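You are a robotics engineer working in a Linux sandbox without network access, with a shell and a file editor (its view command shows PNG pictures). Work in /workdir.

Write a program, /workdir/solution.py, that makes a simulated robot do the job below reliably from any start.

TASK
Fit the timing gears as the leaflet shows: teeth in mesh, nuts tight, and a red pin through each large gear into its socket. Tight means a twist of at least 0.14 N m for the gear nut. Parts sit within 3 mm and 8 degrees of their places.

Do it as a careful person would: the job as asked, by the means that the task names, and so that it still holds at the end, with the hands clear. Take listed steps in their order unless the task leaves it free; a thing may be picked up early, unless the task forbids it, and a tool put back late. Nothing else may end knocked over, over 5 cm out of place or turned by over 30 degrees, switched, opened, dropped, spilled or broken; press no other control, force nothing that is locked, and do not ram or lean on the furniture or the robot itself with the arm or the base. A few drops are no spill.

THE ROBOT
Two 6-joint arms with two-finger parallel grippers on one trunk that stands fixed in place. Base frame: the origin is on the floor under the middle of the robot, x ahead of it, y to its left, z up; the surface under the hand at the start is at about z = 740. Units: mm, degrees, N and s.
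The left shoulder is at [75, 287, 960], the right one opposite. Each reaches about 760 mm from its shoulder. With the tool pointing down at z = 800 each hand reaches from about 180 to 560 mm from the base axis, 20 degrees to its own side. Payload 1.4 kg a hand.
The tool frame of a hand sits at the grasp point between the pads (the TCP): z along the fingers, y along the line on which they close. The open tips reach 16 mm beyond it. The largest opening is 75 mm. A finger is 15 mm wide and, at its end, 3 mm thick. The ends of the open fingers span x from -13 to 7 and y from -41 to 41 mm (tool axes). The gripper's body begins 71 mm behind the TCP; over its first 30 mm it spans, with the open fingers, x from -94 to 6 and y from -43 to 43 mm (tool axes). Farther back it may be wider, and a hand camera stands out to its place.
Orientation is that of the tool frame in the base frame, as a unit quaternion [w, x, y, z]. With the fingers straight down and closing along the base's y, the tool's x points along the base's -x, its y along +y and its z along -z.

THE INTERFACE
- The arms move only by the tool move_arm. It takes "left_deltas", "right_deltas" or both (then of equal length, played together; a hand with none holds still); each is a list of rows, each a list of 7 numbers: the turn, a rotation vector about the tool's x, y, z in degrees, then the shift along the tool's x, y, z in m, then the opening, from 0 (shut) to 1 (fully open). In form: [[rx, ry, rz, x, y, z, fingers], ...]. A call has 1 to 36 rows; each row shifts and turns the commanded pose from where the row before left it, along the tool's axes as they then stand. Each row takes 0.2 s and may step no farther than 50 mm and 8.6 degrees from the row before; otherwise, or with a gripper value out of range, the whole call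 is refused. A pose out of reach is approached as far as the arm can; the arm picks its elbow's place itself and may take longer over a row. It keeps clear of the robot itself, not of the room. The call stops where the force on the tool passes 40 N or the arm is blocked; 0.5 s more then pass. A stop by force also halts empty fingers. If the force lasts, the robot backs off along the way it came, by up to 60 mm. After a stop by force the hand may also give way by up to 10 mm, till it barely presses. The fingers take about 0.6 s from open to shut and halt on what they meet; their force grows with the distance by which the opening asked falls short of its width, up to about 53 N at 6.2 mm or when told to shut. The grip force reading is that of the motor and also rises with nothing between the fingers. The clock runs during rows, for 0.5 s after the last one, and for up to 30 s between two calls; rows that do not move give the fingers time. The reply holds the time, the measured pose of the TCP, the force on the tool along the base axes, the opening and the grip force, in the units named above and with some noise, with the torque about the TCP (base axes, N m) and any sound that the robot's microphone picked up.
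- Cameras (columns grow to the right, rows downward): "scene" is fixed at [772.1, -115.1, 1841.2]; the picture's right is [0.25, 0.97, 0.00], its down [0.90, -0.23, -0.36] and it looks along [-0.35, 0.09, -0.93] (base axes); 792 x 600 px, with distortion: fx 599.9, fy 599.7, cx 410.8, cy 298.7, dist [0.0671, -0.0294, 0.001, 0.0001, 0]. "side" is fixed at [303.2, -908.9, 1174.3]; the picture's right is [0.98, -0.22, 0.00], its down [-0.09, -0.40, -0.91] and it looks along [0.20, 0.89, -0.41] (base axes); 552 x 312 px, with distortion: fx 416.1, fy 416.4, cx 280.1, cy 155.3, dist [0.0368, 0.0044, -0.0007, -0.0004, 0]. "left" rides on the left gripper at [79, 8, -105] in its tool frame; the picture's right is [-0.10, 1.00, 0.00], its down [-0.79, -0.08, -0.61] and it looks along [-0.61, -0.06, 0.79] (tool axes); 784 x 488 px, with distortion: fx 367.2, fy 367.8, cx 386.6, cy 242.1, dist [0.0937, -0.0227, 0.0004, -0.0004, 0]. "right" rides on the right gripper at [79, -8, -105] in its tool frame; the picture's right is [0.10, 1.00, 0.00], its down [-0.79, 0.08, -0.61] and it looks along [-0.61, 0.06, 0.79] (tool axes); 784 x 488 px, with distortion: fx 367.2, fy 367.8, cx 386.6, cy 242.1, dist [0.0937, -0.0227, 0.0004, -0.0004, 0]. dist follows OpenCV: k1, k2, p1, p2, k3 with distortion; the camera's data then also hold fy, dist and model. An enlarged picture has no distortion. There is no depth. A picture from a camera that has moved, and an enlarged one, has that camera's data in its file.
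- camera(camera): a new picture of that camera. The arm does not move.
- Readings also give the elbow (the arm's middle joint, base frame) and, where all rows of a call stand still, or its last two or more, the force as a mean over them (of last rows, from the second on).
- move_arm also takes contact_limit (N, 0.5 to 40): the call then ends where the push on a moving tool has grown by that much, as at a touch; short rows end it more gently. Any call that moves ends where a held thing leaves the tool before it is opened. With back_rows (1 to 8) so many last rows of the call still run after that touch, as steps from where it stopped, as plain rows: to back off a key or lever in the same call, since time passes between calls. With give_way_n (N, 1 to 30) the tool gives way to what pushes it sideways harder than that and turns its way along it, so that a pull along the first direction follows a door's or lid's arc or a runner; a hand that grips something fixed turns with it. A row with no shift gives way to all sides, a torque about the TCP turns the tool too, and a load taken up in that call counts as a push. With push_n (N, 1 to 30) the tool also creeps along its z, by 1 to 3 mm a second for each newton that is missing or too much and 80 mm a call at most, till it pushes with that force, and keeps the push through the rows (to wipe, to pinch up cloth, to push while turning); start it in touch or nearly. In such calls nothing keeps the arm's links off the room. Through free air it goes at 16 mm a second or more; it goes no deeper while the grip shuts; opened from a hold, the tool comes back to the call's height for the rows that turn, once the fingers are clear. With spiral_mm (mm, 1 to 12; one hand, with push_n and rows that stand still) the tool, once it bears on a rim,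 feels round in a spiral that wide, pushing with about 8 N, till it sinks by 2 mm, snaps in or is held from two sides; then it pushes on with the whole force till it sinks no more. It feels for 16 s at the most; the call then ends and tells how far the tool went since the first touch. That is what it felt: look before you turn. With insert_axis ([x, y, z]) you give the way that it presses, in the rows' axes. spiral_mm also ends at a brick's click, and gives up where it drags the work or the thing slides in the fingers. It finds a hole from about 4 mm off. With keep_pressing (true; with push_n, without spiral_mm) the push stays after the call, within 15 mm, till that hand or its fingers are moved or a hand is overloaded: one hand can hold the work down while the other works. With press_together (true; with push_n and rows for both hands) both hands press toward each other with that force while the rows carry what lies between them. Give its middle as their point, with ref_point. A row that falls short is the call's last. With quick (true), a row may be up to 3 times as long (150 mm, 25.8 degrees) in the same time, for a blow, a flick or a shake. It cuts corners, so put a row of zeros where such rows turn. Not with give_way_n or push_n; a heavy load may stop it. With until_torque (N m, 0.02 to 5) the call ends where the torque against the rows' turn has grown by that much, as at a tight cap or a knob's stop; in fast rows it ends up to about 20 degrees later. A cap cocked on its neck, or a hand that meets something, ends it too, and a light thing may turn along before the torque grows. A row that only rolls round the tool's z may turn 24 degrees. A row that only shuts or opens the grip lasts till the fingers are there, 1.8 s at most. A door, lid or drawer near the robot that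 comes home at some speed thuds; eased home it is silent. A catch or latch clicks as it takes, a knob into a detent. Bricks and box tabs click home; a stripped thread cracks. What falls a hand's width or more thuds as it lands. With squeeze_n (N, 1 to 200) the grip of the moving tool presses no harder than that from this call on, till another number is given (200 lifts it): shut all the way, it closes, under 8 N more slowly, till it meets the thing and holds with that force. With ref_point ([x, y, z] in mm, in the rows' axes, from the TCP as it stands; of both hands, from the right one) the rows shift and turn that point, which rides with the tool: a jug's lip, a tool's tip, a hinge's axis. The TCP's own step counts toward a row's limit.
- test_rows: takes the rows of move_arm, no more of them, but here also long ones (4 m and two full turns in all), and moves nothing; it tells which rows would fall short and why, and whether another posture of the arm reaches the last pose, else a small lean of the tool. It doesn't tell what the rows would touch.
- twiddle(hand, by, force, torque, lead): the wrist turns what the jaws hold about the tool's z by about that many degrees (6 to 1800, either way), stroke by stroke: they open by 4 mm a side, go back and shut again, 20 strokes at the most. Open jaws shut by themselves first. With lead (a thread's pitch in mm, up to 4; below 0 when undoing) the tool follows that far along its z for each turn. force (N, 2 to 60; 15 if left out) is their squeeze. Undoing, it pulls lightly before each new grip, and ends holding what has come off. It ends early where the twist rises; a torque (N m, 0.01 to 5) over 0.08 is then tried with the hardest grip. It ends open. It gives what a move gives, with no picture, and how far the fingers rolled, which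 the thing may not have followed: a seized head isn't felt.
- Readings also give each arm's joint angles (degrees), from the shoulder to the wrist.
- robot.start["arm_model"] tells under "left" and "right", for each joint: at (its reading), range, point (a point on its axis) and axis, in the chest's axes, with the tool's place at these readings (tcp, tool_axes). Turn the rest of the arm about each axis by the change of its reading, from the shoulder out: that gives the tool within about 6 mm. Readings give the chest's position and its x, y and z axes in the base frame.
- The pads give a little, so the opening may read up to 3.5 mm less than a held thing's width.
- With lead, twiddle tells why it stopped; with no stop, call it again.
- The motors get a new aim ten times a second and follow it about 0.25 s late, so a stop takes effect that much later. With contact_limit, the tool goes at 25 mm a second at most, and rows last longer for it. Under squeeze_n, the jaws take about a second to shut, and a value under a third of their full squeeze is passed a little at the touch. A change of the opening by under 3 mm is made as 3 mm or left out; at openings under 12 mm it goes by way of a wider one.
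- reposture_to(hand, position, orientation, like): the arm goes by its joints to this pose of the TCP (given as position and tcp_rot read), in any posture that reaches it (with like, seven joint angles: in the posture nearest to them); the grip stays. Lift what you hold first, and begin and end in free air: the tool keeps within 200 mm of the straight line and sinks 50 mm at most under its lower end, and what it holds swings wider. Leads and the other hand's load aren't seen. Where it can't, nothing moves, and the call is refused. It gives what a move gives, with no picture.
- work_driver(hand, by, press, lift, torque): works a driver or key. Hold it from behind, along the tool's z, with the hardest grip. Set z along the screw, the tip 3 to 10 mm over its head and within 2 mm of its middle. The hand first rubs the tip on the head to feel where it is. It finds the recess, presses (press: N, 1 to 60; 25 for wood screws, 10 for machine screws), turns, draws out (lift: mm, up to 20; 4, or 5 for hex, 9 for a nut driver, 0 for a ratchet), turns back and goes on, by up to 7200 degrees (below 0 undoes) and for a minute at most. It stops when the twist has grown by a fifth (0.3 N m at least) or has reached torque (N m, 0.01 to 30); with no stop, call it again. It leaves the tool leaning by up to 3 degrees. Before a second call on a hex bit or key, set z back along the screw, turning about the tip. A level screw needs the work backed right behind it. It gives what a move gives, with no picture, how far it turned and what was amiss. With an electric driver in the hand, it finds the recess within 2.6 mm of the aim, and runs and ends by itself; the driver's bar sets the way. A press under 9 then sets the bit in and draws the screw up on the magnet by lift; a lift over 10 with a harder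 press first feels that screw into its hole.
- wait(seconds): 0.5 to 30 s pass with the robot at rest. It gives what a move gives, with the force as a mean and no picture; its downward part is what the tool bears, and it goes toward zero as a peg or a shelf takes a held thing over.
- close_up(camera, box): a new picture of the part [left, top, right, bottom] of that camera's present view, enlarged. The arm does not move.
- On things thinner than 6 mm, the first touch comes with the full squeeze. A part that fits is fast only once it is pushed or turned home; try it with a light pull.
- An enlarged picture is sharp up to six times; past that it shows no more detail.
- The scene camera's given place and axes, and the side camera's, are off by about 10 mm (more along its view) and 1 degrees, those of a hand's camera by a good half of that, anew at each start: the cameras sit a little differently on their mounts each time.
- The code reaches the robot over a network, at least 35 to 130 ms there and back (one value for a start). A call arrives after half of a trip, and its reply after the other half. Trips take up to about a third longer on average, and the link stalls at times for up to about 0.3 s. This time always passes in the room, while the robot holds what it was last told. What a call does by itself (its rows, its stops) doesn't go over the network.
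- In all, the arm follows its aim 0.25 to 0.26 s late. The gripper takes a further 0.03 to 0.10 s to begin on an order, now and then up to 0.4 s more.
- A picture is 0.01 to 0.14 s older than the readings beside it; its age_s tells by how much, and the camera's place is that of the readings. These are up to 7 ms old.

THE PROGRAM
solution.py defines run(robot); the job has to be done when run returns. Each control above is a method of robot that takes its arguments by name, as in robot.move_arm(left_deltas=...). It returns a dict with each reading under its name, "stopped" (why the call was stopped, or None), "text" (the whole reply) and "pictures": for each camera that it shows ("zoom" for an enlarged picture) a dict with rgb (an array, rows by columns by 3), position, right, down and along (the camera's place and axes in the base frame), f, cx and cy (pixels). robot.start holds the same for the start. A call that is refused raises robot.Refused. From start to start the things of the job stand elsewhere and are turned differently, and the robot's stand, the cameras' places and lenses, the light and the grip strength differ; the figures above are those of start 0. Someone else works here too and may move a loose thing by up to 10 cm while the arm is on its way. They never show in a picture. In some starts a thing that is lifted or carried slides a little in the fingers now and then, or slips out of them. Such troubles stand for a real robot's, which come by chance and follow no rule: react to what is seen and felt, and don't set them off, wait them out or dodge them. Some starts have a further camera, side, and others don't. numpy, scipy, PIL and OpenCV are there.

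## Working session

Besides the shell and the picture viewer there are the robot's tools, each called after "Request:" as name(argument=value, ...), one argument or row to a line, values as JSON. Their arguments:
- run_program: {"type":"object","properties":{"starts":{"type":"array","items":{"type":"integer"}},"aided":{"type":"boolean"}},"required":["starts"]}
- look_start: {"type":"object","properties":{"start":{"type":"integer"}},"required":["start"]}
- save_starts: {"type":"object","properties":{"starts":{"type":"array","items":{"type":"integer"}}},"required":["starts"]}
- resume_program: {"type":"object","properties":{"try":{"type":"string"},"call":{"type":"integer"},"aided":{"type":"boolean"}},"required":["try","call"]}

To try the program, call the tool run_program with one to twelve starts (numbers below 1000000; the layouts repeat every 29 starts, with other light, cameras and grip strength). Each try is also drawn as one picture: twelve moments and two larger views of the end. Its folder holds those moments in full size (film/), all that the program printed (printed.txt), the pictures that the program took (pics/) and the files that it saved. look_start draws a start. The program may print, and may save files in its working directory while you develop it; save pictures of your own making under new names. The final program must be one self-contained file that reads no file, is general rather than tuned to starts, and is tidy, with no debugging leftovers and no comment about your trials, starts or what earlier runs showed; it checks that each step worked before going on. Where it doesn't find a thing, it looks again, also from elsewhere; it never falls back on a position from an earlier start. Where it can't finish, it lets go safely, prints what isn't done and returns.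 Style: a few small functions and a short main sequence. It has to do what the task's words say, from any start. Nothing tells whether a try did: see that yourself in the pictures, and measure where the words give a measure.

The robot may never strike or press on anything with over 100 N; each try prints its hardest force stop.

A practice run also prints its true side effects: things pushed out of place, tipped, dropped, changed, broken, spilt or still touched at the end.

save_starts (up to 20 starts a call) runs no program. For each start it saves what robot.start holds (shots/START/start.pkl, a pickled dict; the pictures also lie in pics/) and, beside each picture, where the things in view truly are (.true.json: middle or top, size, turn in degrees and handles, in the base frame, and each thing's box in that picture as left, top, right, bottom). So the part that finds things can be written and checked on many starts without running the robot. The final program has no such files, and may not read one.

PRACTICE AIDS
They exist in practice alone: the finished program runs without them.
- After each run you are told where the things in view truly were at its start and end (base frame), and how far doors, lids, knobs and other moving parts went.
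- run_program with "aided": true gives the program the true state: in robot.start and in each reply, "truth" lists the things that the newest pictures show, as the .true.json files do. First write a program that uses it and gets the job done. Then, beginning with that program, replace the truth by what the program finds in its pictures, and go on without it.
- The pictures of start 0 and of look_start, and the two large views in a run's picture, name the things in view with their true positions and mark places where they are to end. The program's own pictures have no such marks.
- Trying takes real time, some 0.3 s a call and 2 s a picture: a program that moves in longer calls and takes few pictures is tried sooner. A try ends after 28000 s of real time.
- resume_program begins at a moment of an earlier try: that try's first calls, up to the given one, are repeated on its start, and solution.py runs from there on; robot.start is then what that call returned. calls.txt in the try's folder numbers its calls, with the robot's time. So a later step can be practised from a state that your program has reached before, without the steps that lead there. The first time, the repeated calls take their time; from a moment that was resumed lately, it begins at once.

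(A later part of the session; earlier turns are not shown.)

```bash
cd /workdir && ls . src dev tools && wc -l src/* && cat tools/build.sh && cat src/a_geom.py src/b_shape.py src/c_parts.py
```

```text
.:
dev
old
pics
runs
shots
solution.py
src
src_023
start0
tools

dev:
base0.py
body.py
cam_touch.py
e1.py
e2.py
e3.py
fol.py
kin.py
lag.py
m1.py
m2.py
rec.py
res.py
skip.py
snap.py
vis0.py
wrap.py
x1.py
x2.py

src:
a_geom.py
b_shape.py
c_parts.py
d_vision.py
e_camera.py
f_arm.py
g_survey.py
h_plan.py
i_skills.py
j_steps.py

tools:
ba0.py
ba1.py
ba2.pkl
ba2.py
ba3.py
build.sh
cal1.py
ed.py
ex.py
fin1.py
fin2.py
fol.py
lay.py
lib.py
mos.py
parts_fit.py
plan_test.py
refit.py
replay.py
rim.py
rp.py
servo.py
servo2.py
servo3.py
snaps.py
study.py
t.py
t1.py
t2.py
t3.py
top.py
top2.py
   81 src/a_geom.py
   74 src/b_shape.py
  120 src/c_parts.py
  142 src/d_vision.py
   51 src/e_camera.py
  216 src/f_arm.py
  211 src/g_survey.py
  165 src/h_plan.py
  276 src/i_skills.py
  192 src/j_steps.py
 1528 total
#!/bin/bash
# build.sh UPTO devfiles... : src files up to that letter + dev files
cd /workdir; u=$1; shift
(for f in src/*.py; do b=$(basename $f); [[ ! ${b:0:1} > $u ]] && cat $f; done; for f in "$@"; do cat dev/$f; done) > solution.py
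python3 -c "import ast;ast.parse(open('/workdir/solution.py').read())"
import itertools
from contextlib import suppress

import cv2
import numpy as np
from scipy.linalg import block_diag
from scipy.spatial.transform import Rotation

# Lengths are in mm and angles in degrees. The world frame is the base frame, raised to the table top.
TABLE = 740.0
X, Y, Z = np.eye(3)
inv, norm = np.linalg.inv, np.linalg.norm


class Trouble(Exception):
    """A step has not worked."""


# ---------------------------------------------------------------- geometry

def rot(axis, angle=1.0):
    return cv2.Rodrigues(np.radians(angle) * np.asarray(axis, float))[0]


def pose(R=np.eye(3), p=(0, 0, 0)):
    T = np.eye(4)
    T[:3, :3], T[:3, 3] = R, p
    return T


def shift(p):
    return pose(p=p)


def upright(p, yaw=0.0):
    return pose(rot(Z, yaw), p)


def nudge(v):
    """The motion with shift v[:3] and rotation vector v[3:]."""
    return pose(rot(v[3:]), v[:3])


def twist(T):
    """The inverse of nudge."""
    return np.r_[T[:3, 3], np.degrees(cv2.Rodrigues(T[:3, :3].copy())[0].ravel())]


def apply(T, points):
    return np.asarray(points) @ T[:3, :3].T + T[:3, 3]


def polar(r, angle, z=0.0):
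    a = np.radians(angle)
    return np.stack(np.broadcast_arrays(r * np.cos(a), r * np.sin(a), z), -1)


def bearing(v):
    return np.degrees(np.arctan2(v[1], v[0]))


def wrap(angle, period=360.0):
    return (angle + period / 2) % period - period / 2


def yaw_of(T):
    return bearing(T[:3, 1]) - 90


def tilt_of(T):
    return np.degrees(np.arccos(np.clip(T[..., 2, 2], -1, 1)))


def about(point, R):
    return pose(R, point - R @ point)


def slope(function, x):
    """How the pose function(x) moves, in its own frame, with each element of x."""
    back = inv(function(x))
    return np.stack([twist(back @ function(x + 0.02 * e)) / 0.02 for e in np.eye(len(x))], 1)


# ---------------------------------------------------------------- shapes

class Shape:
    """The edges of a thing, and the upright rings (x, y, inner r, outer r, low z, high z) that it fills."""

    def __init__(self):
        self.points, self.tangents, self.faces = np.zeros((0, 3)), np.zeros((0, 3)), np.zeros((0, 2, 3))
        self.walls, self.rings = np.zeros((0, 6)), np.zeros((0, 6))

    def add(self, points, tangents, faces=0):
        """Adds points of edges; faces are the normals of the two surfaces that meet there."""
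        self.points, self.tangents = np.vstack([self.points, points]), np.vstack([self.tangents, tangents])
        self.faces = np.vstack([self.faces, np.broadcast_to(faces, (len(points), 2, 3))])
        return self

    def circle(self, r, z, at=(0, 0), count=32, slopes=((0, 0), (0, 0))):
        angles = (np.arange(count) + 0.5) * 360 / count
        faces = np.stack([polar(dz, angles, -dr) for dr, dz in slopes], 1)
        return self.add(polar(r, angles, z) + [*at, 0], polar(1, angles + 90), faces)

    def path(self, corners, spacing):
        corners = np.asarray(corners, float)
        for a, b in zip(corners, corners[1:]):
            count = max(1, round(norm(b - a) / spacing))
            steps = (np.arange(count)[:, None] + 0.5) / count
            self.add(a + steps * (b - a), np.tile((b - a) / norm(b - a), (count, 1)))
        return self

    def solid(self, inner, outer, low, high, at=(0, 0)):
        self.rings = np.vstack([self.rings, [*at, inner or -1, outer, low, high]])
        return self

    def lathe(self, profile, bore=0, at=(0, 0), smooth=()):
        """A turned body; its (r, z) profile has a sharp edge at each corner that is not listed as smooth."""
        slopes = [(1, 0), *np.diff(profile, axis=0), (-1, 0)]
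        for k, (r, z) in enumerate(profile):
            if k not in smooth:
                self.circle(r, z, at, slopes=slopes[k:k + 2])
        for (r0, z0), (r1, z1) in zip(profile, profile[1:]):
            if z1 > z0:
                self.solid(bore, min(r0, r1), z0, z1, at)
            if z1 > z0 + 3:
                self.walls = np.vstack([self.walls, [*at, r0, z0, r1, z1]])
        return self

    def edges(self, eye):
        """The sharp edges, and the outlines that the round walls show to this eye."""
        facing = np.einsum('nfi,ni->nf', self.faces, eye - self.points).max(1) >= 0
        points, tangents = [self.points[facing]], [self.tangents[facing]]
        steps = np.arange(1, 7)[:, None] / 7
        for x, y, r0, z0, r1, z1 in self.walls:
            ray = eye[:2] - (x, y)
            level = r0 + (r1 - r0) * (eye[2] - z0) / (z1 - z0)
            half = np.degrees(np.arccos(np.clip(level / norm(ray), -1, 1)))
            for angle in (bearing(ray) - half, bearing(ray) + half):
                low, high = polar(r0, angle, z0), polar(r1, angle, z1)
                points.append(low + steps * (high - low) + [x, y, 0])
                tangents.append(np.tile((high - low) / norm(high - low), (6, 1)))
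        return np.vstack(points), np.vstack(tangents)


def hidden(points, eye, rings, slack=0.15):
    """Which of the points the rings hide from the eye."""
    x, y, inner, outer, low, high = rings.T
    ray = eye - points
    rise = np.where(abs(ray[:, 2:]) < 1e-6, 1e-6, ray[:, 2:])
    a, b = (np.clip((z - points[:, 2:]) / rise, 0, 1) for z in (low + slack, high - slack))
    enter, leave = np.minimum(a, b), np.maximum(a, b)
    px, py, dx, dy = points[:, :1] - x, points[:, 1:2] - y, ray[:, :1], ray[:, 1:2]
    nearest = np.clip(-(px * dx + py * dy) / (dx * dx + dy * dy + 1e-9), enter, leave)
    r0, r1, r2 = (np.hypot(px + t * dx, py + t * dy) for t in (nearest, enter, leave))
    return ((leave > enter) & (r0 < outer - slack) & (np.maximum(r1, r2) > inner + slack)).any(1)


# ---------------------------------------------------------------- the case, the parts and the hand

# Places on the case are given from the idler's stud.
STUDS = {'cam': (26.1, 71.9), 'idler': (0, 0), 'pump': (26.1, -71.9), 'crank': (-55.6, 0)}
SOCKETS = {'cam': (36.95, 96.55), 'pump': (34.1, -97.6)}
LUGS = [(-97, -6.9), (-25.7, 105.3), (27, 134.8), (66, 120.5), (87.1, -84.9), (47.7, -131), (-12, -120.9)]
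FLOOR, SOCKET_TOP, BOSS, SHOULDER, NUT_SEAT, THREAD_START, STUD_TIP = 8.1, 16.2, 17.6, 42.1, 46.2, 55.5, 62.0
FACE, HUB_TOP, PIN_CIRCLE, NUT_TOP, RACK_TOP, THREAD_PITCH = 11.0, 24.0, 27.0, 12.65, 12.0, 1.5


def case_shape():
    shape = Shape()
    for at in STUDS.values():
        shape.lathe([(15.9, FLOOR), (14.4, BOSS), (8.9, BOSS), (8.9, 40.2), (7.5, SHOULDER), (4.9, SHOULDER),
                     (4.9, 61), (3.95, STUD_TIP)], at=at, smooth=(5, 6))
    for at in SOCKETS.values():
        shape.lathe([(7.8, FLOOR), (7.8, SOCKET_TOP)], 4.1, at).circle(4.1, SOCKET_TOP, at)
    for at in LUGS:
        shape.circle(7, 17, at, 16).circle(3.1, 16.2, at, 12).solid(4, 7, 0, 17, at)
    half = np.vstack([polar(59.2, np.arange(10, 131, 20), 16.6) + [*STUDS['cam'], 0],
                      polar(38, np.array([150, 170]), 16.6) + [*STUDS['crank'], 0]])
    return shape.path(np.vstack([half, half[::-1] * [1, -1, 1], half[:1]]), 3.5)


def gear_shape(teeth, hub, bore):
    """A tooth lies on the x axis."""
    shape = Shape().lathe([(hub, FACE), (hub, 23.15), (hub - 0.82, HUB_TOP)], bore)
    shape.circle(bore + 1.2, HUB_TOP).circle(bore, 22.7)
    radii = np.array([-3.95, 0, 3, 3, 0, -3.95]) + 1.5 * teeth
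    tooth = np.degrees(np.array([-2.35, -2.06, -0.68, 0.68, 2.06, 2.35]) / radii)
    corners = polar(np.tile(radii, teeth), (np.arange(teeth)[:, None] * 360 / teeth + tooth).ravel(), FACE)
    return shape.path(np.vstack([corners, corners[:1]]), 2.5).solid(bore, radii[0], 0, FACE)


def nut_shape():
    """A flat faces along the y axis."""
    shape = Shape().lathe([(10.25, 0), (10.25, 1.1)]).circle(5.18, NUT_TOP).solid(5, 8.5, 0, NUT_TOP)
    corners = polar(9.815, np.arange(7) * 60, NUT_TOP)
    for corner in corners[:6]:
        shape.path([corner - 10 * Z, corner], 1.25)
    return shape.path(corners, 1.5)


class Kind:
    """A kind of part, standing on its frame's origin."""

    def __init__(self, name, count, shape, bulk, face, width, pinch, weight, period=0.0):
        self.name, self.count, self.shape, self.weight = name, count, shape, weight
        self.bulk = bulk  # the cylinders (radius, top) that hold it
        self.radius, self.height = np.max(bulk, 0)
        self.face = face  # the height of the edges that tell it from above
        self.width, self.pinch = width, pinch  # its width, and the fingertips' height, in a grip
        self.period = period  # the least turn after which its outline is the same; 0 if it is round


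def gear_kind(name, count, teeth, hub, bore):
    bulk = [(1.5 * teeth + 3, FACE), (hub, HUB_TOP)]
    return Kind(name, count, gear_shape(teeth, hub, bore), bulk, FACE, 2 * hub, 13.5, teeth ** 2 / 175, 360 / teeth)


CASE = case_shape()
LARGE = gear_kind('large gear', 2, 28, 14.95, 9.15)
LARGE.shape.circle(7.42, FACE, (PIN_CIRCLE, 0)).circle(4.3, FACE, (PIN_CIRCLE, 0))
IDLER = gear_kind('idler gear', 1, 23, 16.93, 12.15)
CRANK = gear_kind('crank gear', 1, 14, 14.95, 9.15)
BUSH = Kind('bush', 1, Shape().lathe([(11.93, 0.6), (11.93, 23.15), (11.15, 24)], 9.2).circle(9.97, 24),
            [(12, 24)], 24, 24, 10, 0.4)
WASHER = Kind('washer', 4, Shape().lathe([(13.5, 0), (13.9, 0.4), (13.9, 3.6), (13.5, 4)], 5.4).circle(6.35, 4),
              [(14, 4)], 4, 28, -2, 0.15)
NUT = Kind('nut', 4, nut_shape(), [(10, 13)], NUT_TOP, 17, 4, 0.2, 60)
PIN_PROFILE = [(2.65, 0), (3.9, 1.65), (3.9, 24.9), (6.87, 24.9), (6.87, 49.95), (5.42, 52)]
PIN = Kind('pin', 2, Shape().lathe(PIN_PROFILE, smooth=(2,)), [(7, 52)], 52, 14, 38, 0.2)
KINDS = LARGE, IDLER, CRANK, PIN, BUSH, WASHER, NUT
GEARS = {'cam': LARGE, 'idler': IDLER, 'pump': LARGE, 'crank': CRANK}

# A finger's cross-sections: z, rear x and thickness. Its front lies at FINGER_FRONT.
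FINGER = [(16, -6.3, 3), (-11, -30, 7.6), (-26, -48, 13.6), (-42, -75, 21), (-60, -94, 29)]
FINGER_FRONT = 5.1


def finger_outline(opening):
    shape = Shape()
    for side in (1, -1):
        pad = [(-27, 0.3, -8), (-7.3, 0, 15)], [(-5.3, 0, 16), (4.1, 0, 16)]
        back = [(FINGER_FRONT, thickness, z) for z, _, thickness in FINGER[:3]]
        for line in (*pad, back, [(FINGER_FRONT, 0.3, 16), (FINGER_FRONT, 2.2, 16)]):
            shape.path((np.array(line) + [0, opening / 2, 0]) * [1, side, 1], 1.0)
    return shape


def finger_blocks(opening):
    """The corners of the convex blocks that the two fingers are made of."""
    rims = np.array([[(FINGER_FRONT, 0, z), (FINGER_FRONT, thickness, z), (rear, 3, z), (rear, 0, z)]
                     for z, rear, thickness in FINGER]) + [0, opening / 2, 0]
    return [np.vstack(pair) * [1, side, 1] for side in (1, -1) for pair in zip(rims, rims[1:])]


class Part:
    """A part at its pose T. Its shade is its brightness beside the table's."""

    def __init__(self, kind, T):
        self.kind, self.T, self.shade = kind, T, 1.0

    def middle(self):
        return apply(self.T, self.kind.height / 2 * Z)

    def hulls(self):
        """Points on the rims of the cylinders that hold the part, in its own frame."""
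        return [np.vstack([polar(radius, np.arange(0, 360, 20), z) for z in (0, top)]) for radius, top in self.kind.bulk]

    def rings(self):
        """Upright cylinders that hold the part."""
        rings = []
        for hull in self.hulls():
            points = apply(self.T, hull)
            middle = points.mean(0)[:2]
            rings.append([*middle, -1, norm(points[:, :2] - middle, axis=1).max(), min(points[:, 2]), max(points[:, 2])])
        return rings
```

```bash
cd /workdir && cat src/d_vision.py src/e_camera.py
```

```text
# ---------------------------------------------------------------- vision

GOOD_FIT = 0.45  # the share of a shape's edges that a picture has to show
FIXED = [0.1] * 3 + [0.03] * 3  # how far a thing may be from a pose that is known


class View:
    """An enlarged picture, in which shapes are fitted to the edges. M is a thing's pose in the camera's frame."""

    def __init__(self, picture):
        self.rgb, self.f = np.asarray(picture['rgb']), picture['f']
        self.centre = np.array([picture['cx'], picture['cy']])
        self.size = np.array(self.rgb.shape[1::-1])
        axes = Rotation.from_matrix(np.array([picture[k] for k in ('right', 'down', 'along')]).T)
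        self.given = pose(axes.as_matrix(), np.array(picture['position']) - TABLE * Z)
        self.covered = np.zeros(self.rgb.shape[:2], np.uint8)
        self.cache = {}

    def pixels(self, points):
        return points[..., :2] / np.maximum(points[..., 2:], 5) * self.f + self.centre

    def cover(self, points, margin=1.0):
        """Leaves out what lies behind the hull of these points."""
        hull = cv2.convexHull(np.round(self.pixels(points)).astype(np.int32))
        cv2.fillConvexPoly(self.covered, hull, 1)
        cv2.polylines(self.covered, [hull], True, 1, 3 + int(2 * margin * self.f / max(points[:, 2].mean(), 100)))

    def shows(self, points):
        uv = self.pixels(points)
        inside = (uv > 4).all(-1) & (uv < self.size - 5).all(-1) & (points[..., 2] > 20)
        u, v = np.moveaxis(np.clip(uv, 0, self.size - 1).astype(int), -1, 0)
        return inside & (self.covered[v, u] == 0)

    def colours(self, points):
        u, v = self.pixels(points[self.shows(points)]).round().astype(int).T
        return cv2.blur(self.rgb, (3, 3))[v, u].astype(float)

    def gradients(self, shrink, blur):
        if (shrink, blur) not in self.cache:
            small = cv2.resize(self.rgb, None, fx=1 / shrink, fy=1 / shrink, interpolation=cv2.INTER_AREA)
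            tone = cv2.GaussianBlur(16 * np.sqrt(small.astype(np.float32) + 8), (0, 0), blur)
            self.cache[shrink, blur] = cv2.Sobel(tone, -1, 1, 0) / 8, cv2.Sobel(tone, -1, 0, 1) / 8
        return self.cache[shrink, blur]

    def grain(self, shrink):
        """The direction of the edges as a doubled angle (cosine, sine), fading where they are faint."""
        if shrink not in self.cache:
            gx, gy = self.gradients(shrink, 0.7)
            power = (gx * gx + gy * gy).sum(2) + 30
            self.cache[shrink] = np.dstack([(gx * gx - gy * gy).sum(2) / power, 2 * (gx * gy).sum(2) / power])
        return self.cache[shrink]

    def outline(self, shape, M, screen):
        """The visible edge points of a shape, with their normals in the picture."""
        eye = inv(M)[:3, 3]
        points, tangents = shape.edges(eye)
        keep = np.flatnonzero(self.shows(apply(M, points)))
        keep = keep[~hidden(points[keep], eye, shape.rings) & ~screen(points[keep])]
        cells = np.round(self.pixels(apply(M, points[keep])) * norm(eye) / self.f / 0.8)
        keep = keep[np.sort(np.unique(cells, axis=0, return_index=True)[1])]  # where points crowd, one counts
        seen = apply(M, points[keep])
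        along = self.pixels(seen + 0.1 * tangents[keep] @ M[:3, :3].T) - self.pixels(seen)
        return points[keep], along[:, ::-1] * [1, -1] / (norm(along, axis=1, keepdims=True) + 1e-9)

    def motion(self, M, points):
        """The pixels of the points, and how they move with a nudge of the thing."""
        uv = self.pixels(apply(M, points))
        return uv, np.stack([self.pixels(apply(M @ nudge(0.01 * e), points)) - uv for e in np.eye(6)], -1) / 0.01

    def nearest_edges(self, uv, normals, reach):
        """For each point: how far along its normal the picture has an edge, and how clear that is."""
        steps = np.arange(-np.ceil(reach) - 1, np.ceil(reach) + 1.1, 0.5)
        at = (uv[:, None] + steps[:, None] * normals[:, None]).astype(np.float32)
        gx, gy = (cv2.remap(g, at, None, cv2.INTER_CUBIC) for g in self.gradients(1, 1.0 if reach < 5 else 1.6))
        nx, ny = normals[:, None, :1], normals[:, None, 1:]
        edge = norm(gx * nx + gy * ny, axis=-1) - norm(gx * ny - gy * nx, axis=-1)
        before, middle, after = edge[:, :-2], edge[:, 1:-1], edge[:, 2:]
        peaks = np.where((middle >= before) & (middle > after) & (middle > 1), middle, 0)
        best = (np.sqrt(peaks) * np.exp(-1.4 * (steps[1:-1] / reach) ** 2)).argmax(1)
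        a, b, c, peak = (values[np.arange(len(uv)), best] for values in (before, middle, after, peaks))
        fraction = np.clip(0.25 * (a - c) / np.minimum(a - 2 * b + c, -1e-6), -0.5, 0.5)
        return steps[best + 1] + fraction, np.minimum(peak / 6, 1)

    def search(self, shape, M, spread, screen):
        """A rough search within the covariance spread: (score, pose, step in pixels, the spread that is left)."""
        points, normals = self.outline(shape, M, screen)
        if len(points) < 20:
            return -1.0, M, 1, spread
        every = len(points) // 300 + 1
        points, normals = points[::every], normals[::every]
        uv, moves = self.motion(M, points)
        modes = moves @ np.linalg.cholesky(spread)
        reach = 3 * norm(modes.mean(0), 2) + 4
        bends = modes - modes.mean(0)
        _, sizes, ways = np.linalg.svd(bends.reshape(-1, 6) / np.sqrt(len(uv)), full_matrices=False)
        step = int(np.clip(max(reach / 24, sizes[0] / 4, self.f / norm(M[:3, 3]) / 2.5) + 0.5, 1, 8))
        half = int(min(reach / step, 40))
        pad = half + 30
        padded = np.pad(self.grain(step), ((pad, pad), (pad, pad), (0, 0)))
        windows = np.lib.stride_tricks.sliding_window_view(padded, (2 * half + 1,) * 2, (0, 1))
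        wanted = np.c_[normals[:, 0] ** 2 - normals[:, 1] ** 2, 2 * normals.prod(1)].astype(np.float32) / len(uv)
        offsets = np.stack(np.meshgrid(*[np.arange(-half, half + 1) * step] * 2), -1)
        penalty = 0.04 * (offsets ** 2).sum(-1) / reach ** 2
        counts = [min(int(2.5 * size / (1.2 * step) + 0.5), 7) for size in sizes[:2]]
        best = -1.0, uv
        for amounts in itertools.product(*[np.arange(-n, n + 1) * 2.5 / (n + 0.5) for n in counts]):
            bent = uv + bends @ (amounts @ ways[:2])
            u, v = np.clip(np.round((bent + 0.5) / step - 0.5).astype(int) + 30, 0, np.array(windows.shape[1::-1]) - 1).T
            scores = np.tensordot(wanted, windows[v, u], 2) - penalty - 0.004 * np.dot(amounts, amounts)
            if scores.max() > best[0]:
                best = scores.max(), bent + offsets.reshape(-1, 2)[scores.argmax()]
        found = M
        for _ in range(2):
            uv, moves = self.motion(found, points)
            moves, trust = moves.reshape(-1, 6), 4 / len(uv) / step ** 2
            left = inv(trust * moves.T @ moves + inv(spread))
            pull = trust * moves.T @ (best[1] - uv).ravel() - inv(spread) @ twist(inv(M) @ found)
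            found = found @ nudge(left @ pull)
        return best[0], found, step, left

    def fit(self, shape, M, spread, screen):
        """The pose near M at which the shape lies best on the edges: (score, pose, information matrix)."""
        score, found, step, left = self.search(shape, M, spread, screen)
        if step > 3:
            score, found, step, _ = self.search(shape, found, inv(inv(9 * left) + inv(spread)), screen)
        for k, reach in enumerate([2 * step + 2, 2 * step + 1, step + 2, step + 1.5, 2, 2]):
            if k % 3 == 0:
                points, normals = self.outline(shape, found, screen)
            if score < 0 or len(points) < 20:
                return 0.0, M, np.zeros((6, 6))
            uv, moves = self.motion(found, points)
            gaps, clear = self.nearest_edges(uv, normals, reach)
            moves, change = (moves * normals[..., None]).sum(1), np.zeros(6)
            home = inv(spread) @ twist(inv(M) @ found)
            for _ in range(5):
                weights = clear / (1 + ((gaps - moves @ change) / (0.3 * reach)) ** 2) * (2 / reach) ** 3
                information = moves.T @ (moves * weights[:, None])
                change = np.linalg.solve(information + inv(spread), moves.T @ (weights * gaps) - home)
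            found = found @ nudge(change)
        return np.mean(clear * (abs(gaps - moves @ change) < 0.9)), found, information


class Camera:
    """A camera whose true pose is learnt from what it sees: pose(x), for errors x with covariance P."""

    def __init__(self, robot, name):
        self.robot, self.name = robot, name
        picture = robot.start['pictures'][name]
        self.whole, self.barrel = View(picture), picture.get('dist', [0])[0]
        self.x, self.P = np.zeros(6), np.diag(np.square([8, 8, 14, 1, 1, 1.0]))

    def pose(self, x=None):
        return self.whole.given @ nudge(self.x if x is None else x)

    def look(self, point, radius):
        """An enlarged picture of the ball of this radius around a point."""
        seen, size = apply(inv(self.pose()), point), self.whole.size
        ray = seen[:2] / max(seen[2], 20)
        middle = self.whole.centre + self.whole.f * ray * (1 + self.barrel * min(ray @ ray, 1))
        half = size / 2 * np.clip(2 * radius * self.whole.f * (1 + ray @ ray) / max(norm(seen), 20) / size[1], 1 / 6, 1)
        middle = np.clip(middle, half, size - half)
        box = [float(v) for v in (*(middle - half), *(middle + half))]
        return View(self.robot.close_up(camera=self.name, box=box)['pictures']['zoom'])

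    def locate(self, view, shape, guesses, sigma, rings=(), held=False):
        """Fits a shape that is expected at one of the guesses, give or take sigma, among the rings: (score, pose).

        The poses lie in the world, or in the tool's frame if the thing is held. A good fit calibrates the camera.
        """
        eye, count = self.eye if held else self.pose, len(self.x)
        start, P = np.r_[self.x, np.zeros(6)], block_diag(self.P, np.diag(np.square(sigma)))
        fits, here = [], self.pose()
        for guess in guesses:
            def place(x, guess=guess, middle=shift(apply(guess, shape.points.mean(0)))):
                return inv(eye(x[:count])) @ middle @ nudge(x[count:]) @ inv(middle) @ guess

            def screen(points, T=here @ place(start)):
                return hidden(apply(T, points), here[:3, 3], np.reshape(rings, (-1, 6)))
            G = slope(place, start)
            fits.append((*view.fit(shape, place(start), G @ P @ G.T + 1e-4 * np.eye(6), screen), place))
        score, found, information, place = max(fits, key=lambda fit: fit[0])
        information = information @ inv(np.eye(6) + np.diag(np.square([0.1] * 3 + [0.05] * 3)) @ information)
        x = start
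        for _ in range(2):
            G = slope(place, x)
            gain = P @ G.T @ information @ inv(np.eye(6) + G @ P @ G.T @ information)
            x = start + gain @ (twist(inv(place(x)) @ found) + G @ (x - start))
        if score >= GOOD_FIT:
            P = P - gain @ G @ P
            self.x, self.P = x[:count], (P + P.T)[:count, :count] / 2
        return score, eye(x[:count]) @ place(x)
```

```bash
cd /workdir && cat src/f_arm.py src/g_survey.py
```

```text
# ---------------------------------------------------------------- the arms

LINKS = [(0, 0, 0), (20, 0, 0), (0, 0, 264), (-60, 0, 245), (0, 0, 74.1), (0, 0, 0)]
TOOL = np.array([44, 0, 166.2])
LIMITS = np.array([[-148, -88, 21, -88, 2, -118], [173, 118, 175, 88, 178, 118]], float)
FRICTION = np.array([0.17, 0.38, 0.19, 0.14, 0.18, 0.21])  # degrees by which a joint trails its aim
SOFTNESS = np.array([0.72, 0.72, 0.72, 1.4, 5.7, 5.7])  # degrees by which a joint yields to 1 N m

# What is learnt of an arm: where its base is; each joint's zero, sag, play and passing error; its camera's mount.
BASE, ZERO, SAG, PLAY, PASSING, MOUNT = slice(0, 3), *(slice(k, k + 6) for k in range(3, 33, 6))
PASSING_SIGMA = np.array([0.1, 0.06, 0.08, 0.12, 0.15, 0.15])
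ARM_MEAN = np.r_[[0] * 9, 0, 0.05, 0.05, 0.1, 0.1, 0, 0.15, 0, 0, 0, 0.1, 0.1, [0] * 12]
ARM_SIGMA = np.r_[25, 25, 2, [2.2] * 6, 0.01, 0.08, 0.1, 0.3, 0.3, 0.3, 0.1, 0.03, 0.05, 0.05, 0.15, 0.15,
                  PASSING_SIGMA, 4, 4, 6, 0.4, 0.4, 0.4]


def tool_turn(yaw, pitch):
    """The fingers point down, tipped toward yaw by pitch, and close along a level line."""
    return rot(Z, yaw) @ rot(Y, 180 - pitch)


def leverage(joints, point):
    """The torque on each joint from a weight of 1 N at the point."""
    arms, axes = point - joints[:, 0], joints[:, 1]
    return (arms[:, 0] * axes[:, 1] - arms[:, 1] * axes[:, 0]) / 1000


def eased(start, path):
    """Adds points to a path so that the heavy joints go slowly, and more so at its ends; else the arm keeps swaying."""
    points = np.array([start, *path])
    travel = np.r_[0, np.cumsum(abs(np.diff(points, axis=0))[:, :4].max(1) + 1e-6)]
    marks = [0]
    for goal in travel[1:]:
        while marks[-1] < goal:
            pace = min(7, 2 + marks[-1] / 2, 1 + (travel[-1] - marks[-1]) / 3)
            marks.append(goal - (goal - marks[-1]) * (1 - 1 / np.ceil((goal - marks[-1]) / pace)))
    return np.stack([np.interp(marks[1:], travel, joint) for joint in points.T], 1)


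class Arm(Camera):
    """An arm and its camera. Poses are true ones in the world; q are the joint angles as the motors read them."""

    def __init__(self, robot, name):
        super().__init__(robot, name)
        self.side = 1 if name == 'left' else -1
        self.root = np.array([60, 300 * self.side, 960 - TABLE])
        self.axes = np.array([-self.side * Z, Y, Y, Y, -self.side * X, -self.side * Z])
        self.x, self.P = ARM_MEAN.copy(), np.diag(ARM_SIGMA ** 2)
        self.lean, self.droop, self.load = np.zeros(6), np.zeros(3), 0.0
        self.order = self.read(robot.start)
        self.q, self.opening = self.solve(self.order), min(self.width, 75)
        self.mount = inv(self.order) @ self.whole.given
        self.terms = self.error_terms(self.q, self.lean)
        self.part, self.hold = None, np.eye(4)  # what the hand holds, and its pose in the tool's frame

    def chain(self, q):
        """The tool's pose, and each joint's place and axis."""
        R, p, joints = np.eye(3), self.root, []
        for link, axis, angle in zip(LINKS, self.axes, q - [0, 0, 0, 0, 90, 0]):
            p, R = p + R @ link, R @ rot(axis, angle)
            joints.append((p, R @ axis))
        return pose(R, p + R @ TOOL), np.array(joints)

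    def solve(self, T):
        """The joint angles of the nominal arm for tool poses; out of reach, the elbow is straight."""
        wrist = T[..., :3, 3] - T[..., :3, :3] @ TOOL - self.root
        swing = np.arctan2(wrist[..., 1], wrist[..., 0])
        cos, sin = np.cos(swing)[..., None], np.sin(swing)[..., None]
        out, across = cos * T[..., 0, :3] + sin * T[..., 1, :3], cos * T[..., 1, :3] - sin * T[..., 0, :3]
        pitch = np.arctan2(out[..., 2], T[..., 2, 2]) % (2 * np.pi)
        r, z = norm(wrist[..., :2], axis=-1) - 20 - 74.1 * np.sin(pitch), wrist[..., 2] - 74.1 * np.cos(pitch)
        upper, fore = 264, np.hypot(245, 60)
        bend = np.arccos(np.clip((r * r + z * z - upper ** 2 - fore ** 2) / (2 * upper * fore), -1, 1))
        shoulder = np.arctan2(r, z) - np.arctan2(fore * np.sin(bend), upper + fore * np.cos(bend))
        elbow = bend + np.arctan2(60, 245)
        side, roll = np.arcsin(np.clip(-across[..., 2], -1, 1)), np.arctan2(across[..., 0], across[..., 1])
        angles = [-self.side * swing, shoulder, elbow, pitch - shoulder - elbow, -self.side * side, -self.side * roll]
        return np.degrees(np.stack(angles, -1)) + [0, 0, 0, 0, 90, 0]

    def error_terms(self, q, lean):
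        """The matrix that gives the joints' errors from x."""
        T, joints = self.chain(q)
        places = joints[:, 0]
        weights = [(1, 15, places[1:3].mean(0)), (2, 10, places[2:4].mean(0)), (3, 9, places[4]),
                   (5, 7, places[5] + 80 * T[:3, 2]), (5, self.load, T[:3, 3])]
        torques = sum(weight * leverage(joints, at) * (np.arange(6) <= last) for last, weight, at in weights)
        terms = np.zeros((6, len(self.x)))
        terms[:, ZERO] = terms[:, PASSING] = np.eye(6)
        terms[:, SAG], terms[:, PLAY] = np.diag(torques), -np.diag(lean)
        return terms

    def tool(self, x=None):
        x = self.x if x is None else x
        return shift(x[BASE]) @ self.chain(self.q + self.terms @ x)[0]

    def eye(self, x=None):
        """The camera's pose in the tool's frame."""
        return self.mount @ nudge((self.x if x is None else x)[MOUNT])

    def pose(self, x=None):
        return self.tool(x) @ self.eye(x)

    def held(self):
        return self.tool() @ self.hold

    def lowest(self, T):
        """The height of what hangs lowest with the tool at T."""
        tips = [(0, y, 16) for y in (-self.opening / 2, self.opening / 2)]
        load = [apply(self.hold, hull) for hull in self.part.hulls()] if self.part else []
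        return apply(T, np.vstack([tips, *load]))[:, 2].min()

    def readings_for(self, T):
        """The readings at which the tool, coming from where it is, is truly at T."""
        true = self.solve(shift(-self.x[BASE]) @ T)
        lean = np.clip(self.lean + (true - self.q - self.terms @ self.x) / 0.15, -1, 1)
        return true - self.error_terms(true, lean) @ self.x

    def read(self, reply):
        w, *xyz = reply[self.name + '_tcp_rot']
        self.width = reply[self.name + '_width']
        return pose(Rotation.from_quat([*xyz, w]).as_matrix(), np.array(reply[self.name + '_position']) - TABLE * Z)

    def moved(self, path):
        """Notes that the joints have gone along this path."""
        travel = 0
        for q in path:
            self.lean = np.clip(self.lean + (q - self.q) / 0.15, -1, 1)
            travel, self.q = travel + abs(q - self.q), q
        fade = np.ones(len(self.x))
        fade[PASSING] = np.exp(-travel / 10 - 0.3 * np.minimum(travel, 0.5))
        self.x, self.P = fade * self.x, np.outer(fade, fade) * self.P
        self.P[PASSING, PASSING] += np.diag(PASSING_SIGMA ** 2 * (1 - fade[PASSING] ** 2))
        self.terms = self.error_terms(self.q, self.lean)

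    def look(self, point, radius):
        view = super().look(point, radius)
        self.moved([self.solve(view.given @ inv(self.mount))])
        for block in finger_blocks(self.width):
            view.cover(apply(inv(self.eye()), block))
        view.cover(apply(inv(self.eye()), list(itertools.product((6, -94), (-70, 70), (-55, -75)))))
        return view

    def aim(self, q):
        """Where to aim the soft joints so that they come to q, bearing the load; a load below 0 presses down."""
        T, joints = self.chain(q)
        return q - SOFTNESS * self.load * leverage(joints, apply(T, 12 * Z))

    def order_to(self, q):
        """The rows that bring the commanded pose to these joint angles."""
        goal = shift(self.droop) @ self.chain(q)[0]
        step, self.order = twist(inv(self.order) @ goal), goal
        count = int(max(norm(step[:3]) / 48, norm(step[3:]) / 8.4)) + 1
        ways = [rot(step[3:], -k / count) @ step[:3] / count / 1000 for k in range(count)]
        return [[float(v) for v in (*step[3:] / count, *way, self.opening / 75)] for way in ways]

    def rows(self, path):
        """Rows along a path of readings, with each joint aimed ahead by as much as friction holds it back."""
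        rows, push, before = [], np.zeros(6), self.q
        for q in eased(self.q, path):
            push, before = np.clip(push + (q - before) / 0.08, -1, 1), q
            rows += self.order_to(self.aim(q) + FRICTION * push)
        return rows

    def rest(self, count):
        return [[0, 0, 0, 0, 0, 0, float(self.opening / 75)]] * count

    def send(self, rows, path=(), **options):
        """Runs the rows; tells whether they ran to their end."""
        for first in range(0, len(rows), 36):
            reply = self.robot.move_arm(**{self.name + '_deltas': rows[first:first + 36]}, **options)
            reading = self.read(reply)
            cut_short = bool(reply['stopped']) or 'out of reach' in reply['text']
            if cut_short:
                break
        self.moved([*([] if cut_short else path[:-1]), self.solve(reading)])
        if cut_short:
            self.order = reading
        return not cut_short

    def follow(self, path, free=True, rest=0, **options):
        """Goes along a path of readings. In free air, what the joints fall short by is made up for from then on."""
        done = self.send(self.rows(path) + self.rest(rest), path, **options)
        if done and free:
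            self.droop += 0.3 * (self.chain(path[-1])[0] - self.chain(self.q)[0])[:3, 3]
        return done

    def sweep(self, start, goal, stride=32.0, turn=6.5):
        """A straight path in joint space, cut into rows."""
        poses = [self.chain(q)[0] for q in np.linspace(start, goal, 7)]
        steps = [twist(inv(a) @ b) for a, b in zip(poses, poses[1:])]
        count = 6 * max(max(norm(step[:3]) / stride, norm(step[3:]) / turn) for step in steps)
        return list(np.linspace(start, goal, int(count) + 2)[1:])

    def line(self, start, goal, stride=15.0, turn=6.0):
        """A straight path of the tool, cut into rows."""
        spin, way = twist(inv(start) @ goal)[3:], goal[:3, 3] - start[:3, 3]
        count = int(max(norm(way) / stride, norm(spin) / turn)) + 1
        return [self.readings_for(pose(start[:3, :3] @ rot(spin, k / count), start[:3, 3] + way * k / count))
                for k in range(1, count + 1)]

    def go(self, T, stride=15.0, **options):
        return self.follow(self.line(self.tool(), T, stride), **options)

    def settle(self, T, within):
        """Goes to T and corrects till the fingertips are that near it; tells by how much they miss it."""
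        for tries in range(5):
            miss = norm((apply(self.tool(), 12 * Z) - apply(T, 12 * Z)) * [1, 1, 0.5])
            if miss < within or tries == 4:
                return miss
            self.go(T)

    def grip(self, opening, rest=3, **options):
        self.opening = opening
        self.send(self.rest(rest), **options)


# ---------------------------------------------------------------- the bench and what lies on it

CELL, LEVEL = 0.8, 14.0  # the top view's mm per pixel, and the height of its plane


class TopView(View):
    """The table as seen from straight above, put together from enlarged pictures of one camera."""

    def __init__(self, camera, spots, radius):
        views = [camera.look(spot, radius) for spot in spots]
        self.camera, self.eye, self.cache = camera, camera.pose(), {}
        self.corner = np.min(spots, 0) + [-radius, -radius, LEVEL]
        cells = np.indices(((np.ptp(spots, axis=0)[:2] + 2 * radius) / CELL).astype(int)).transpose(1, 2, 0)
        points = apply(inv(self.eye), self.corner + CELL * cells @ np.eye(2, 3)).astype(np.float32)
        self.rgb, best = np.zeros(points.shape, np.uint8), np.ones(points.shape[:2])
        for view in views:
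            uv = view.pixels(points).astype(np.float32)
            outward = abs(2 * uv / view.size - 1).max(-1) + cv2.remap(view.covered, uv, None, cv2.INTER_NEAREST)
            better = outward < best
            self.rgb[better], best[better] = cv2.remap(view.rgb, uv, None, cv2.INTER_LINEAR)[better], outward[better]
        self.seen = best < 1
        self.sort_colours()

    def sort_colours(self):
        """Tells the green of the table, blue and red apart, whatever the camera's colour cast."""
        smooth = cv2.blur(self.rgb, (3, 3)) + np.float32(6)
        tint = np.log(smooth[..., 1:2] / smooth[..., ::2])
        samples = tint[self.seen][::50]
        tint -= samples[np.argsort(samples.sum(1))[len(samples) * 6 // 10:len(samples) * 8 // 10 + 1]].mean(0)
        self.table, self.blue = (self.seen & (norm(tint - at, axis=2) < r) for at, r in ((0, 0.16), ((0, -0.28), 0.12)))
        self.red = self.seen & (tint[..., 0] < -0.6) & (tint[..., 1] < 0.2)

    def point(self, cells, z):
        """The points at height z that these cells show."""
        eye = self.camera.pose()
        rays = apply(eye @ inv(self.eye), self.corner + CELL * np.asarray(cells) @ np.eye(2, 3)) - eye[:3, 3]
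        return eye[:3, 3] + rays * (z - eye[2, 3]) / rays[..., 2:]

    def around(self, image, cell, radius):
        """The image's values on a circle."""
        cells = cell + polar(radius / CELL, np.arange(0, 360, 10))[:, :2]
        return image[tuple(np.clip(cells, 0, np.array(image.shape[:2]) - 1).round().astype(int).T)]

    def matches(self, shape, level, turns, shrink=1):
        """Where the shape's edges of this level lie along the picture's, best first: (cell, turn)."""
        keep, grain, scores = abs(shape.points[:, 2] - level) < 1, self.grain(shrink), []
        half = int(norm(shape.points[keep, :2], axis=1).max() / CELL / shrink) + 2
        for turn in turns:
            points, (dx, dy, _) = shape.points[keep] @ rot(Z, -turn), (shape.tangents[keep] @ rot(Z, -turn)).T
            kernel = np.zeros((2 * half + 1, 2 * half + 1, 2), np.float32)
            cells = np.round(points[:, :2] / CELL / shrink).astype(int) + half
            np.add.at(kernel, tuple(cells.T), np.c_[dx * dx - dy * dy, -2 * dx * dy] / len(cells))
            scores.append(sum(cv2.filter2D(grain[..., k], -1, kernel[..., k]) for k in (0, 1)))
        best, turn = np.max(scores, 0), np.argmax(scores, 0)
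        peaks = np.argwhere((best == cv2.dilate(best, np.ones((half, half)))) & (best > 0.45 * best.max()))
        peaks = sorted(map(tuple, peaks), key=lambda peak: -best[peak])
        return [((np.array(peak) + 0.5) * shrink - 0.5, turns[turn[peak]]) for peak in peaks]

    def blobs(self, mask, least, most):
        """The patches of a mask whose area lies within bounds: (cell, direction of the long axis)."""
        _, labels, stats, _ = cv2.connectedComponentsWithStats(mask.astype(np.uint8))
        for label in np.flatnonzero((least < stats[:, -1] * CELL ** 2) & (stats[:, -1] * CELL ** 2 < most)):
            cells = np.argwhere(labels == label)
            yield cells.mean(0), bearing(np.linalg.eigh(np.cov(cells.T))[1][:, 1])

    def sightings(self, kind):
        """For each cell that may show such a part, the poses that it may have."""
        if kind is PIN:
            for cell, direction in self.blobs(self.red, 70, 900):
                lying = [upright(self.point(cell, 7), direction + turn) @ pose(rot(Y, 90), -38 * X) for turn in (0, 180)]
                yield cell, [shift(self.point(cell, 42) - 42 * Z), *lying]
            return
        for cell, turn in self.matches(kind.shape, kind.face, np.arange(5) * kind.period / 5 if kind.period else [0]):
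            base = RACK_TOP if kind is WASHER and self.around(self.blue, cell, 20).mean() > 0.1 else 0
            if self.around(self.blue, cell, 0.7 * kind.radius).mean() < 0.5:
                yield cell, [upright(self.point(cell, base + kind.face) - kind.face * Z, turn)]

    def ground(self, known):
        """What stands on the table besides the known rings, as rings, and its free places (x, y, room)."""
        step, disc = 15, cv2.getStructuringElement(cv2.MORPH_ELLIPSE, (7, 7))
        table, blue, seen = (cv2.blur(mask.astype(np.float32), (9, 9))[::step, ::step] > 0.5
                             for mask in (self.table, self.blue, self.seen))
        _, labels, stats, _ = cv2.connectedComponentsWithStats(table.astype(np.uint8))
        table = labels == 1 + stats[1:, -1].argmax()
        points = self.point(step * np.indices(table.shape).transpose(1, 2, 0), 5)[..., :2]
        other = np.maximum.accumulate(table) & ~table & (gap(points, known) > 10)
        tall = cv2.morphologyEx((other | ~seen).astype(np.uint8), cv2.MORPH_OPEN, disc) * seen
        tops = np.where(tall, 2.7 * step * CELL * np.cumsum(tall, 0), 16 * (blue & other))
        room = cv2.distanceTransform(np.pad(table, 1).astype(np.uint8), cv2.DIST_L2, 5)[1:-1, 1:-1] * step * CELL
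        clutter = [(*at, -1, 7, 0, top) for at, top in zip(points[tops > 0], tops[tops > 0])]
        return clutter, np.dstack([points, room])[::4, ::4].reshape(-1, 3)


def gap(points, rings):
    """How far each point is from the nearest ring, seen from above."""
    rings = np.reshape(rings, (-1, 6))
    return (norm(points[..., None, :2] - rings[:, :2], axis=-1) - rings[:, 3]).min(-1)


class Bench:
    """What is known of the work: the case's pose, the loose parts, the fitted ones, and what else is in the way."""

    def __init__(self, robot):
        self.scene, self.arms = Camera(robot, 'scene'), [Arm(robot, 'left'), Arm(robot, 'right')]
        self.case, self.loose, self.fitted, self.clutter, self.places = None, [], {}, [], np.zeros((0, 3))
        self.setbacks = 0  # how often the present step has gone wrong

    def parts(self):
        return [*self.loose, *self.fitted.values()]

    def missing(self, kind):
        return kind.count - sum(part.kind is kind for part in self.parts())

    def on_case(self, rings):
        return [(*apply(self.case, [x, y, 0])[:2], *rest) for x, y, *rest in rings]

    def rings(self, but=None):
        """The case's studs and the parts, but for one and for what is in a hand."""
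        others = [part for part in self.parts() if part not in (but, *(arm.part for arm in self.arms))]
        return self.on_case(CASE.rings) + [ring for part in others for ring in part.rings()]

    def tray(self):
        """Rings that hold the case's floor and rim."""
        return self.on_case([(*at, -1, 62 if name in SOCKETS else 42, 0, 17) for name, at in STUDS.items()]
                            + [(x, y, -1, 42, 0, 17) for x, y in ((45, 0), (-20, 45), (-20, -45))])

    def seats(self, at, z, yaws=range(0, 360, 10)):
        return np.array([self.case @ upright((*at, z), yaw) for yaw in yaws])


def turned_to_hole(view, eye, T):
    """A large gear's pose, turned by whole teeth so that its x axis runs through the red ring round its hole."""
    poses, redness = [T @ upright((0, 0, 0), turn) for turn in np.arange(0, 359, LARGE.period)], []
    for turned in poses:
        red, green, _ = view.colours(apply(inv(eye) @ turned, polar(5.9, np.arange(0, 360, 15), FACE) + PIN_CIRCLE * X)).T
        redness.append(np.sum(red + 6 > 1.5 * (green + 6)))
    return poses[np.argmax(redness)] if max(redness) > 6 else T


def inspect(bench, camera, part, sigma, guesses=None):
    """Looks at a part that lies within sigma (across, up, tilt) of its pose, or of a guess, and notes its pose."""
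    kind, (across, up, tilt), guesses = part.kind, sigma, guesses or [part.T]
    view = camera.look(part.middle(), max(kind.radius, kind.height / 2) + 10 + 3 * across)
    turns = np.array([0, 1, -1]) * kind.period / 3 if kind.period else [0]
    guesses = [guess @ upright((0, 0, 0), turn) for guess in guesses for turn in turns]
    spin = 5 if max(map(tilt_of, guesses)) > 60 else kind.period / 12 + 0.01
    score, T = camera.locate(view, kind.shape, guesses, [across, across, up, tilt, tilt, spin], bench.rings(part))
    if score < GOOD_FIT:
        raise Trouble(f'the {kind.name} is not where it should be')
    if kind.period:
        turn = yaw_of(inv(part.T) @ T)
        T = T @ upright((0, 0, 0), wrap(turn, kind.period) - turn)
    part.T = turned_to_hole(view, camera.pose(), T) if kind is LARGE else T
    return score


def inspect_loose(bench, camera, part, across, guesses=None):
    """The same for a part that rests somewhere; a washer may have tipped off its post."""
    if part.kind is not WASHER:
        on_table = gap(part.middle(), bench.tray()) > 0
        return inspect(bench, camera, part, (across, 0.2, 0.1) if on_table else (across, 3, 3), guesses)
    flat = upright(part.middle() - 2 * Z, yaw_of(part.T))
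    tipped = [about(part.middle(), rot(polar(1, way), 30)) @ flat for way in range(0, 360, 90)]
    return inspect(bench, camera, part, (across, across, across), [part.T, flat, *tipped] if across > 3 else None)


def find_case(bench, top):
    for cell, turn in top.matches(CASE, 16.6, np.arange(-180, 180, 4), 3)[:3]:
        guess = upright(top.point(cell, 16.6) - 16.6 * Z, turn)
        view = top.camera.look(guess[:3, 3], 160)
        score, T = top.camera.locate(view, CASE, [guess], [20, 20, 0.1, 0.03, 0.03, 2])
        if score >= GOOD_FIT:
            bench.case = upright(T[:3, 3] * [1, 1, 0], yaw_of(T))
            top.camera.locate(view, CASE, [bench.case], FIXED)
            return


def find_parts(bench, top):
    """Takes a closer look at whatever on the table resembles a missing part."""
    for kind in KINDS:
        looks = bench.missing(kind) + 4
        for cell, guesses in top.sightings(kind) if bench.missing(kind) else ():
            part = Part(kind, guesses[0])
            beside = top.around(top.table, cell, kind.radius + 14)
            if beside.mean() < 0.25 or gap(top.point(cell, LEVEL), bench.rings() + bench.tray()) < 3:
                continue
            with suppress(Trouble):
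                if inspect_loose(bench, top.camera, part, 4, guesses) > 0.55:
                    inner, outer = (top.around(top.rgb, cell, radius) for radius in (0.75 * kind.radius, kind.radius + 14))
                    part.shade = np.median(inner) / np.median(outer[beside])
                    bench.loose.append(part)
            looks -= 1
            if not looks or not bench.missing(kind):
                break


def survey(bench):
    """With the arms out of the way, finds all that the scene camera shows."""
    for part in list(bench.loose):
        try:
            inspect_loose(bench, bench.scene, part, 2)
        except Trouble:
            bench.loose.remove(part)
    top = TopView(bench.scene, [(x, y, 0) for x in (340, 640) for y in (-480, -160, 160, 480)], 200)
    if bench.case is None:
        find_case(bench, top)
    if bench.case is not None:
        find_parts(bench, top)
        bench.clutter, bench.places = top.ground(bench.rings() + bench.tray())
```

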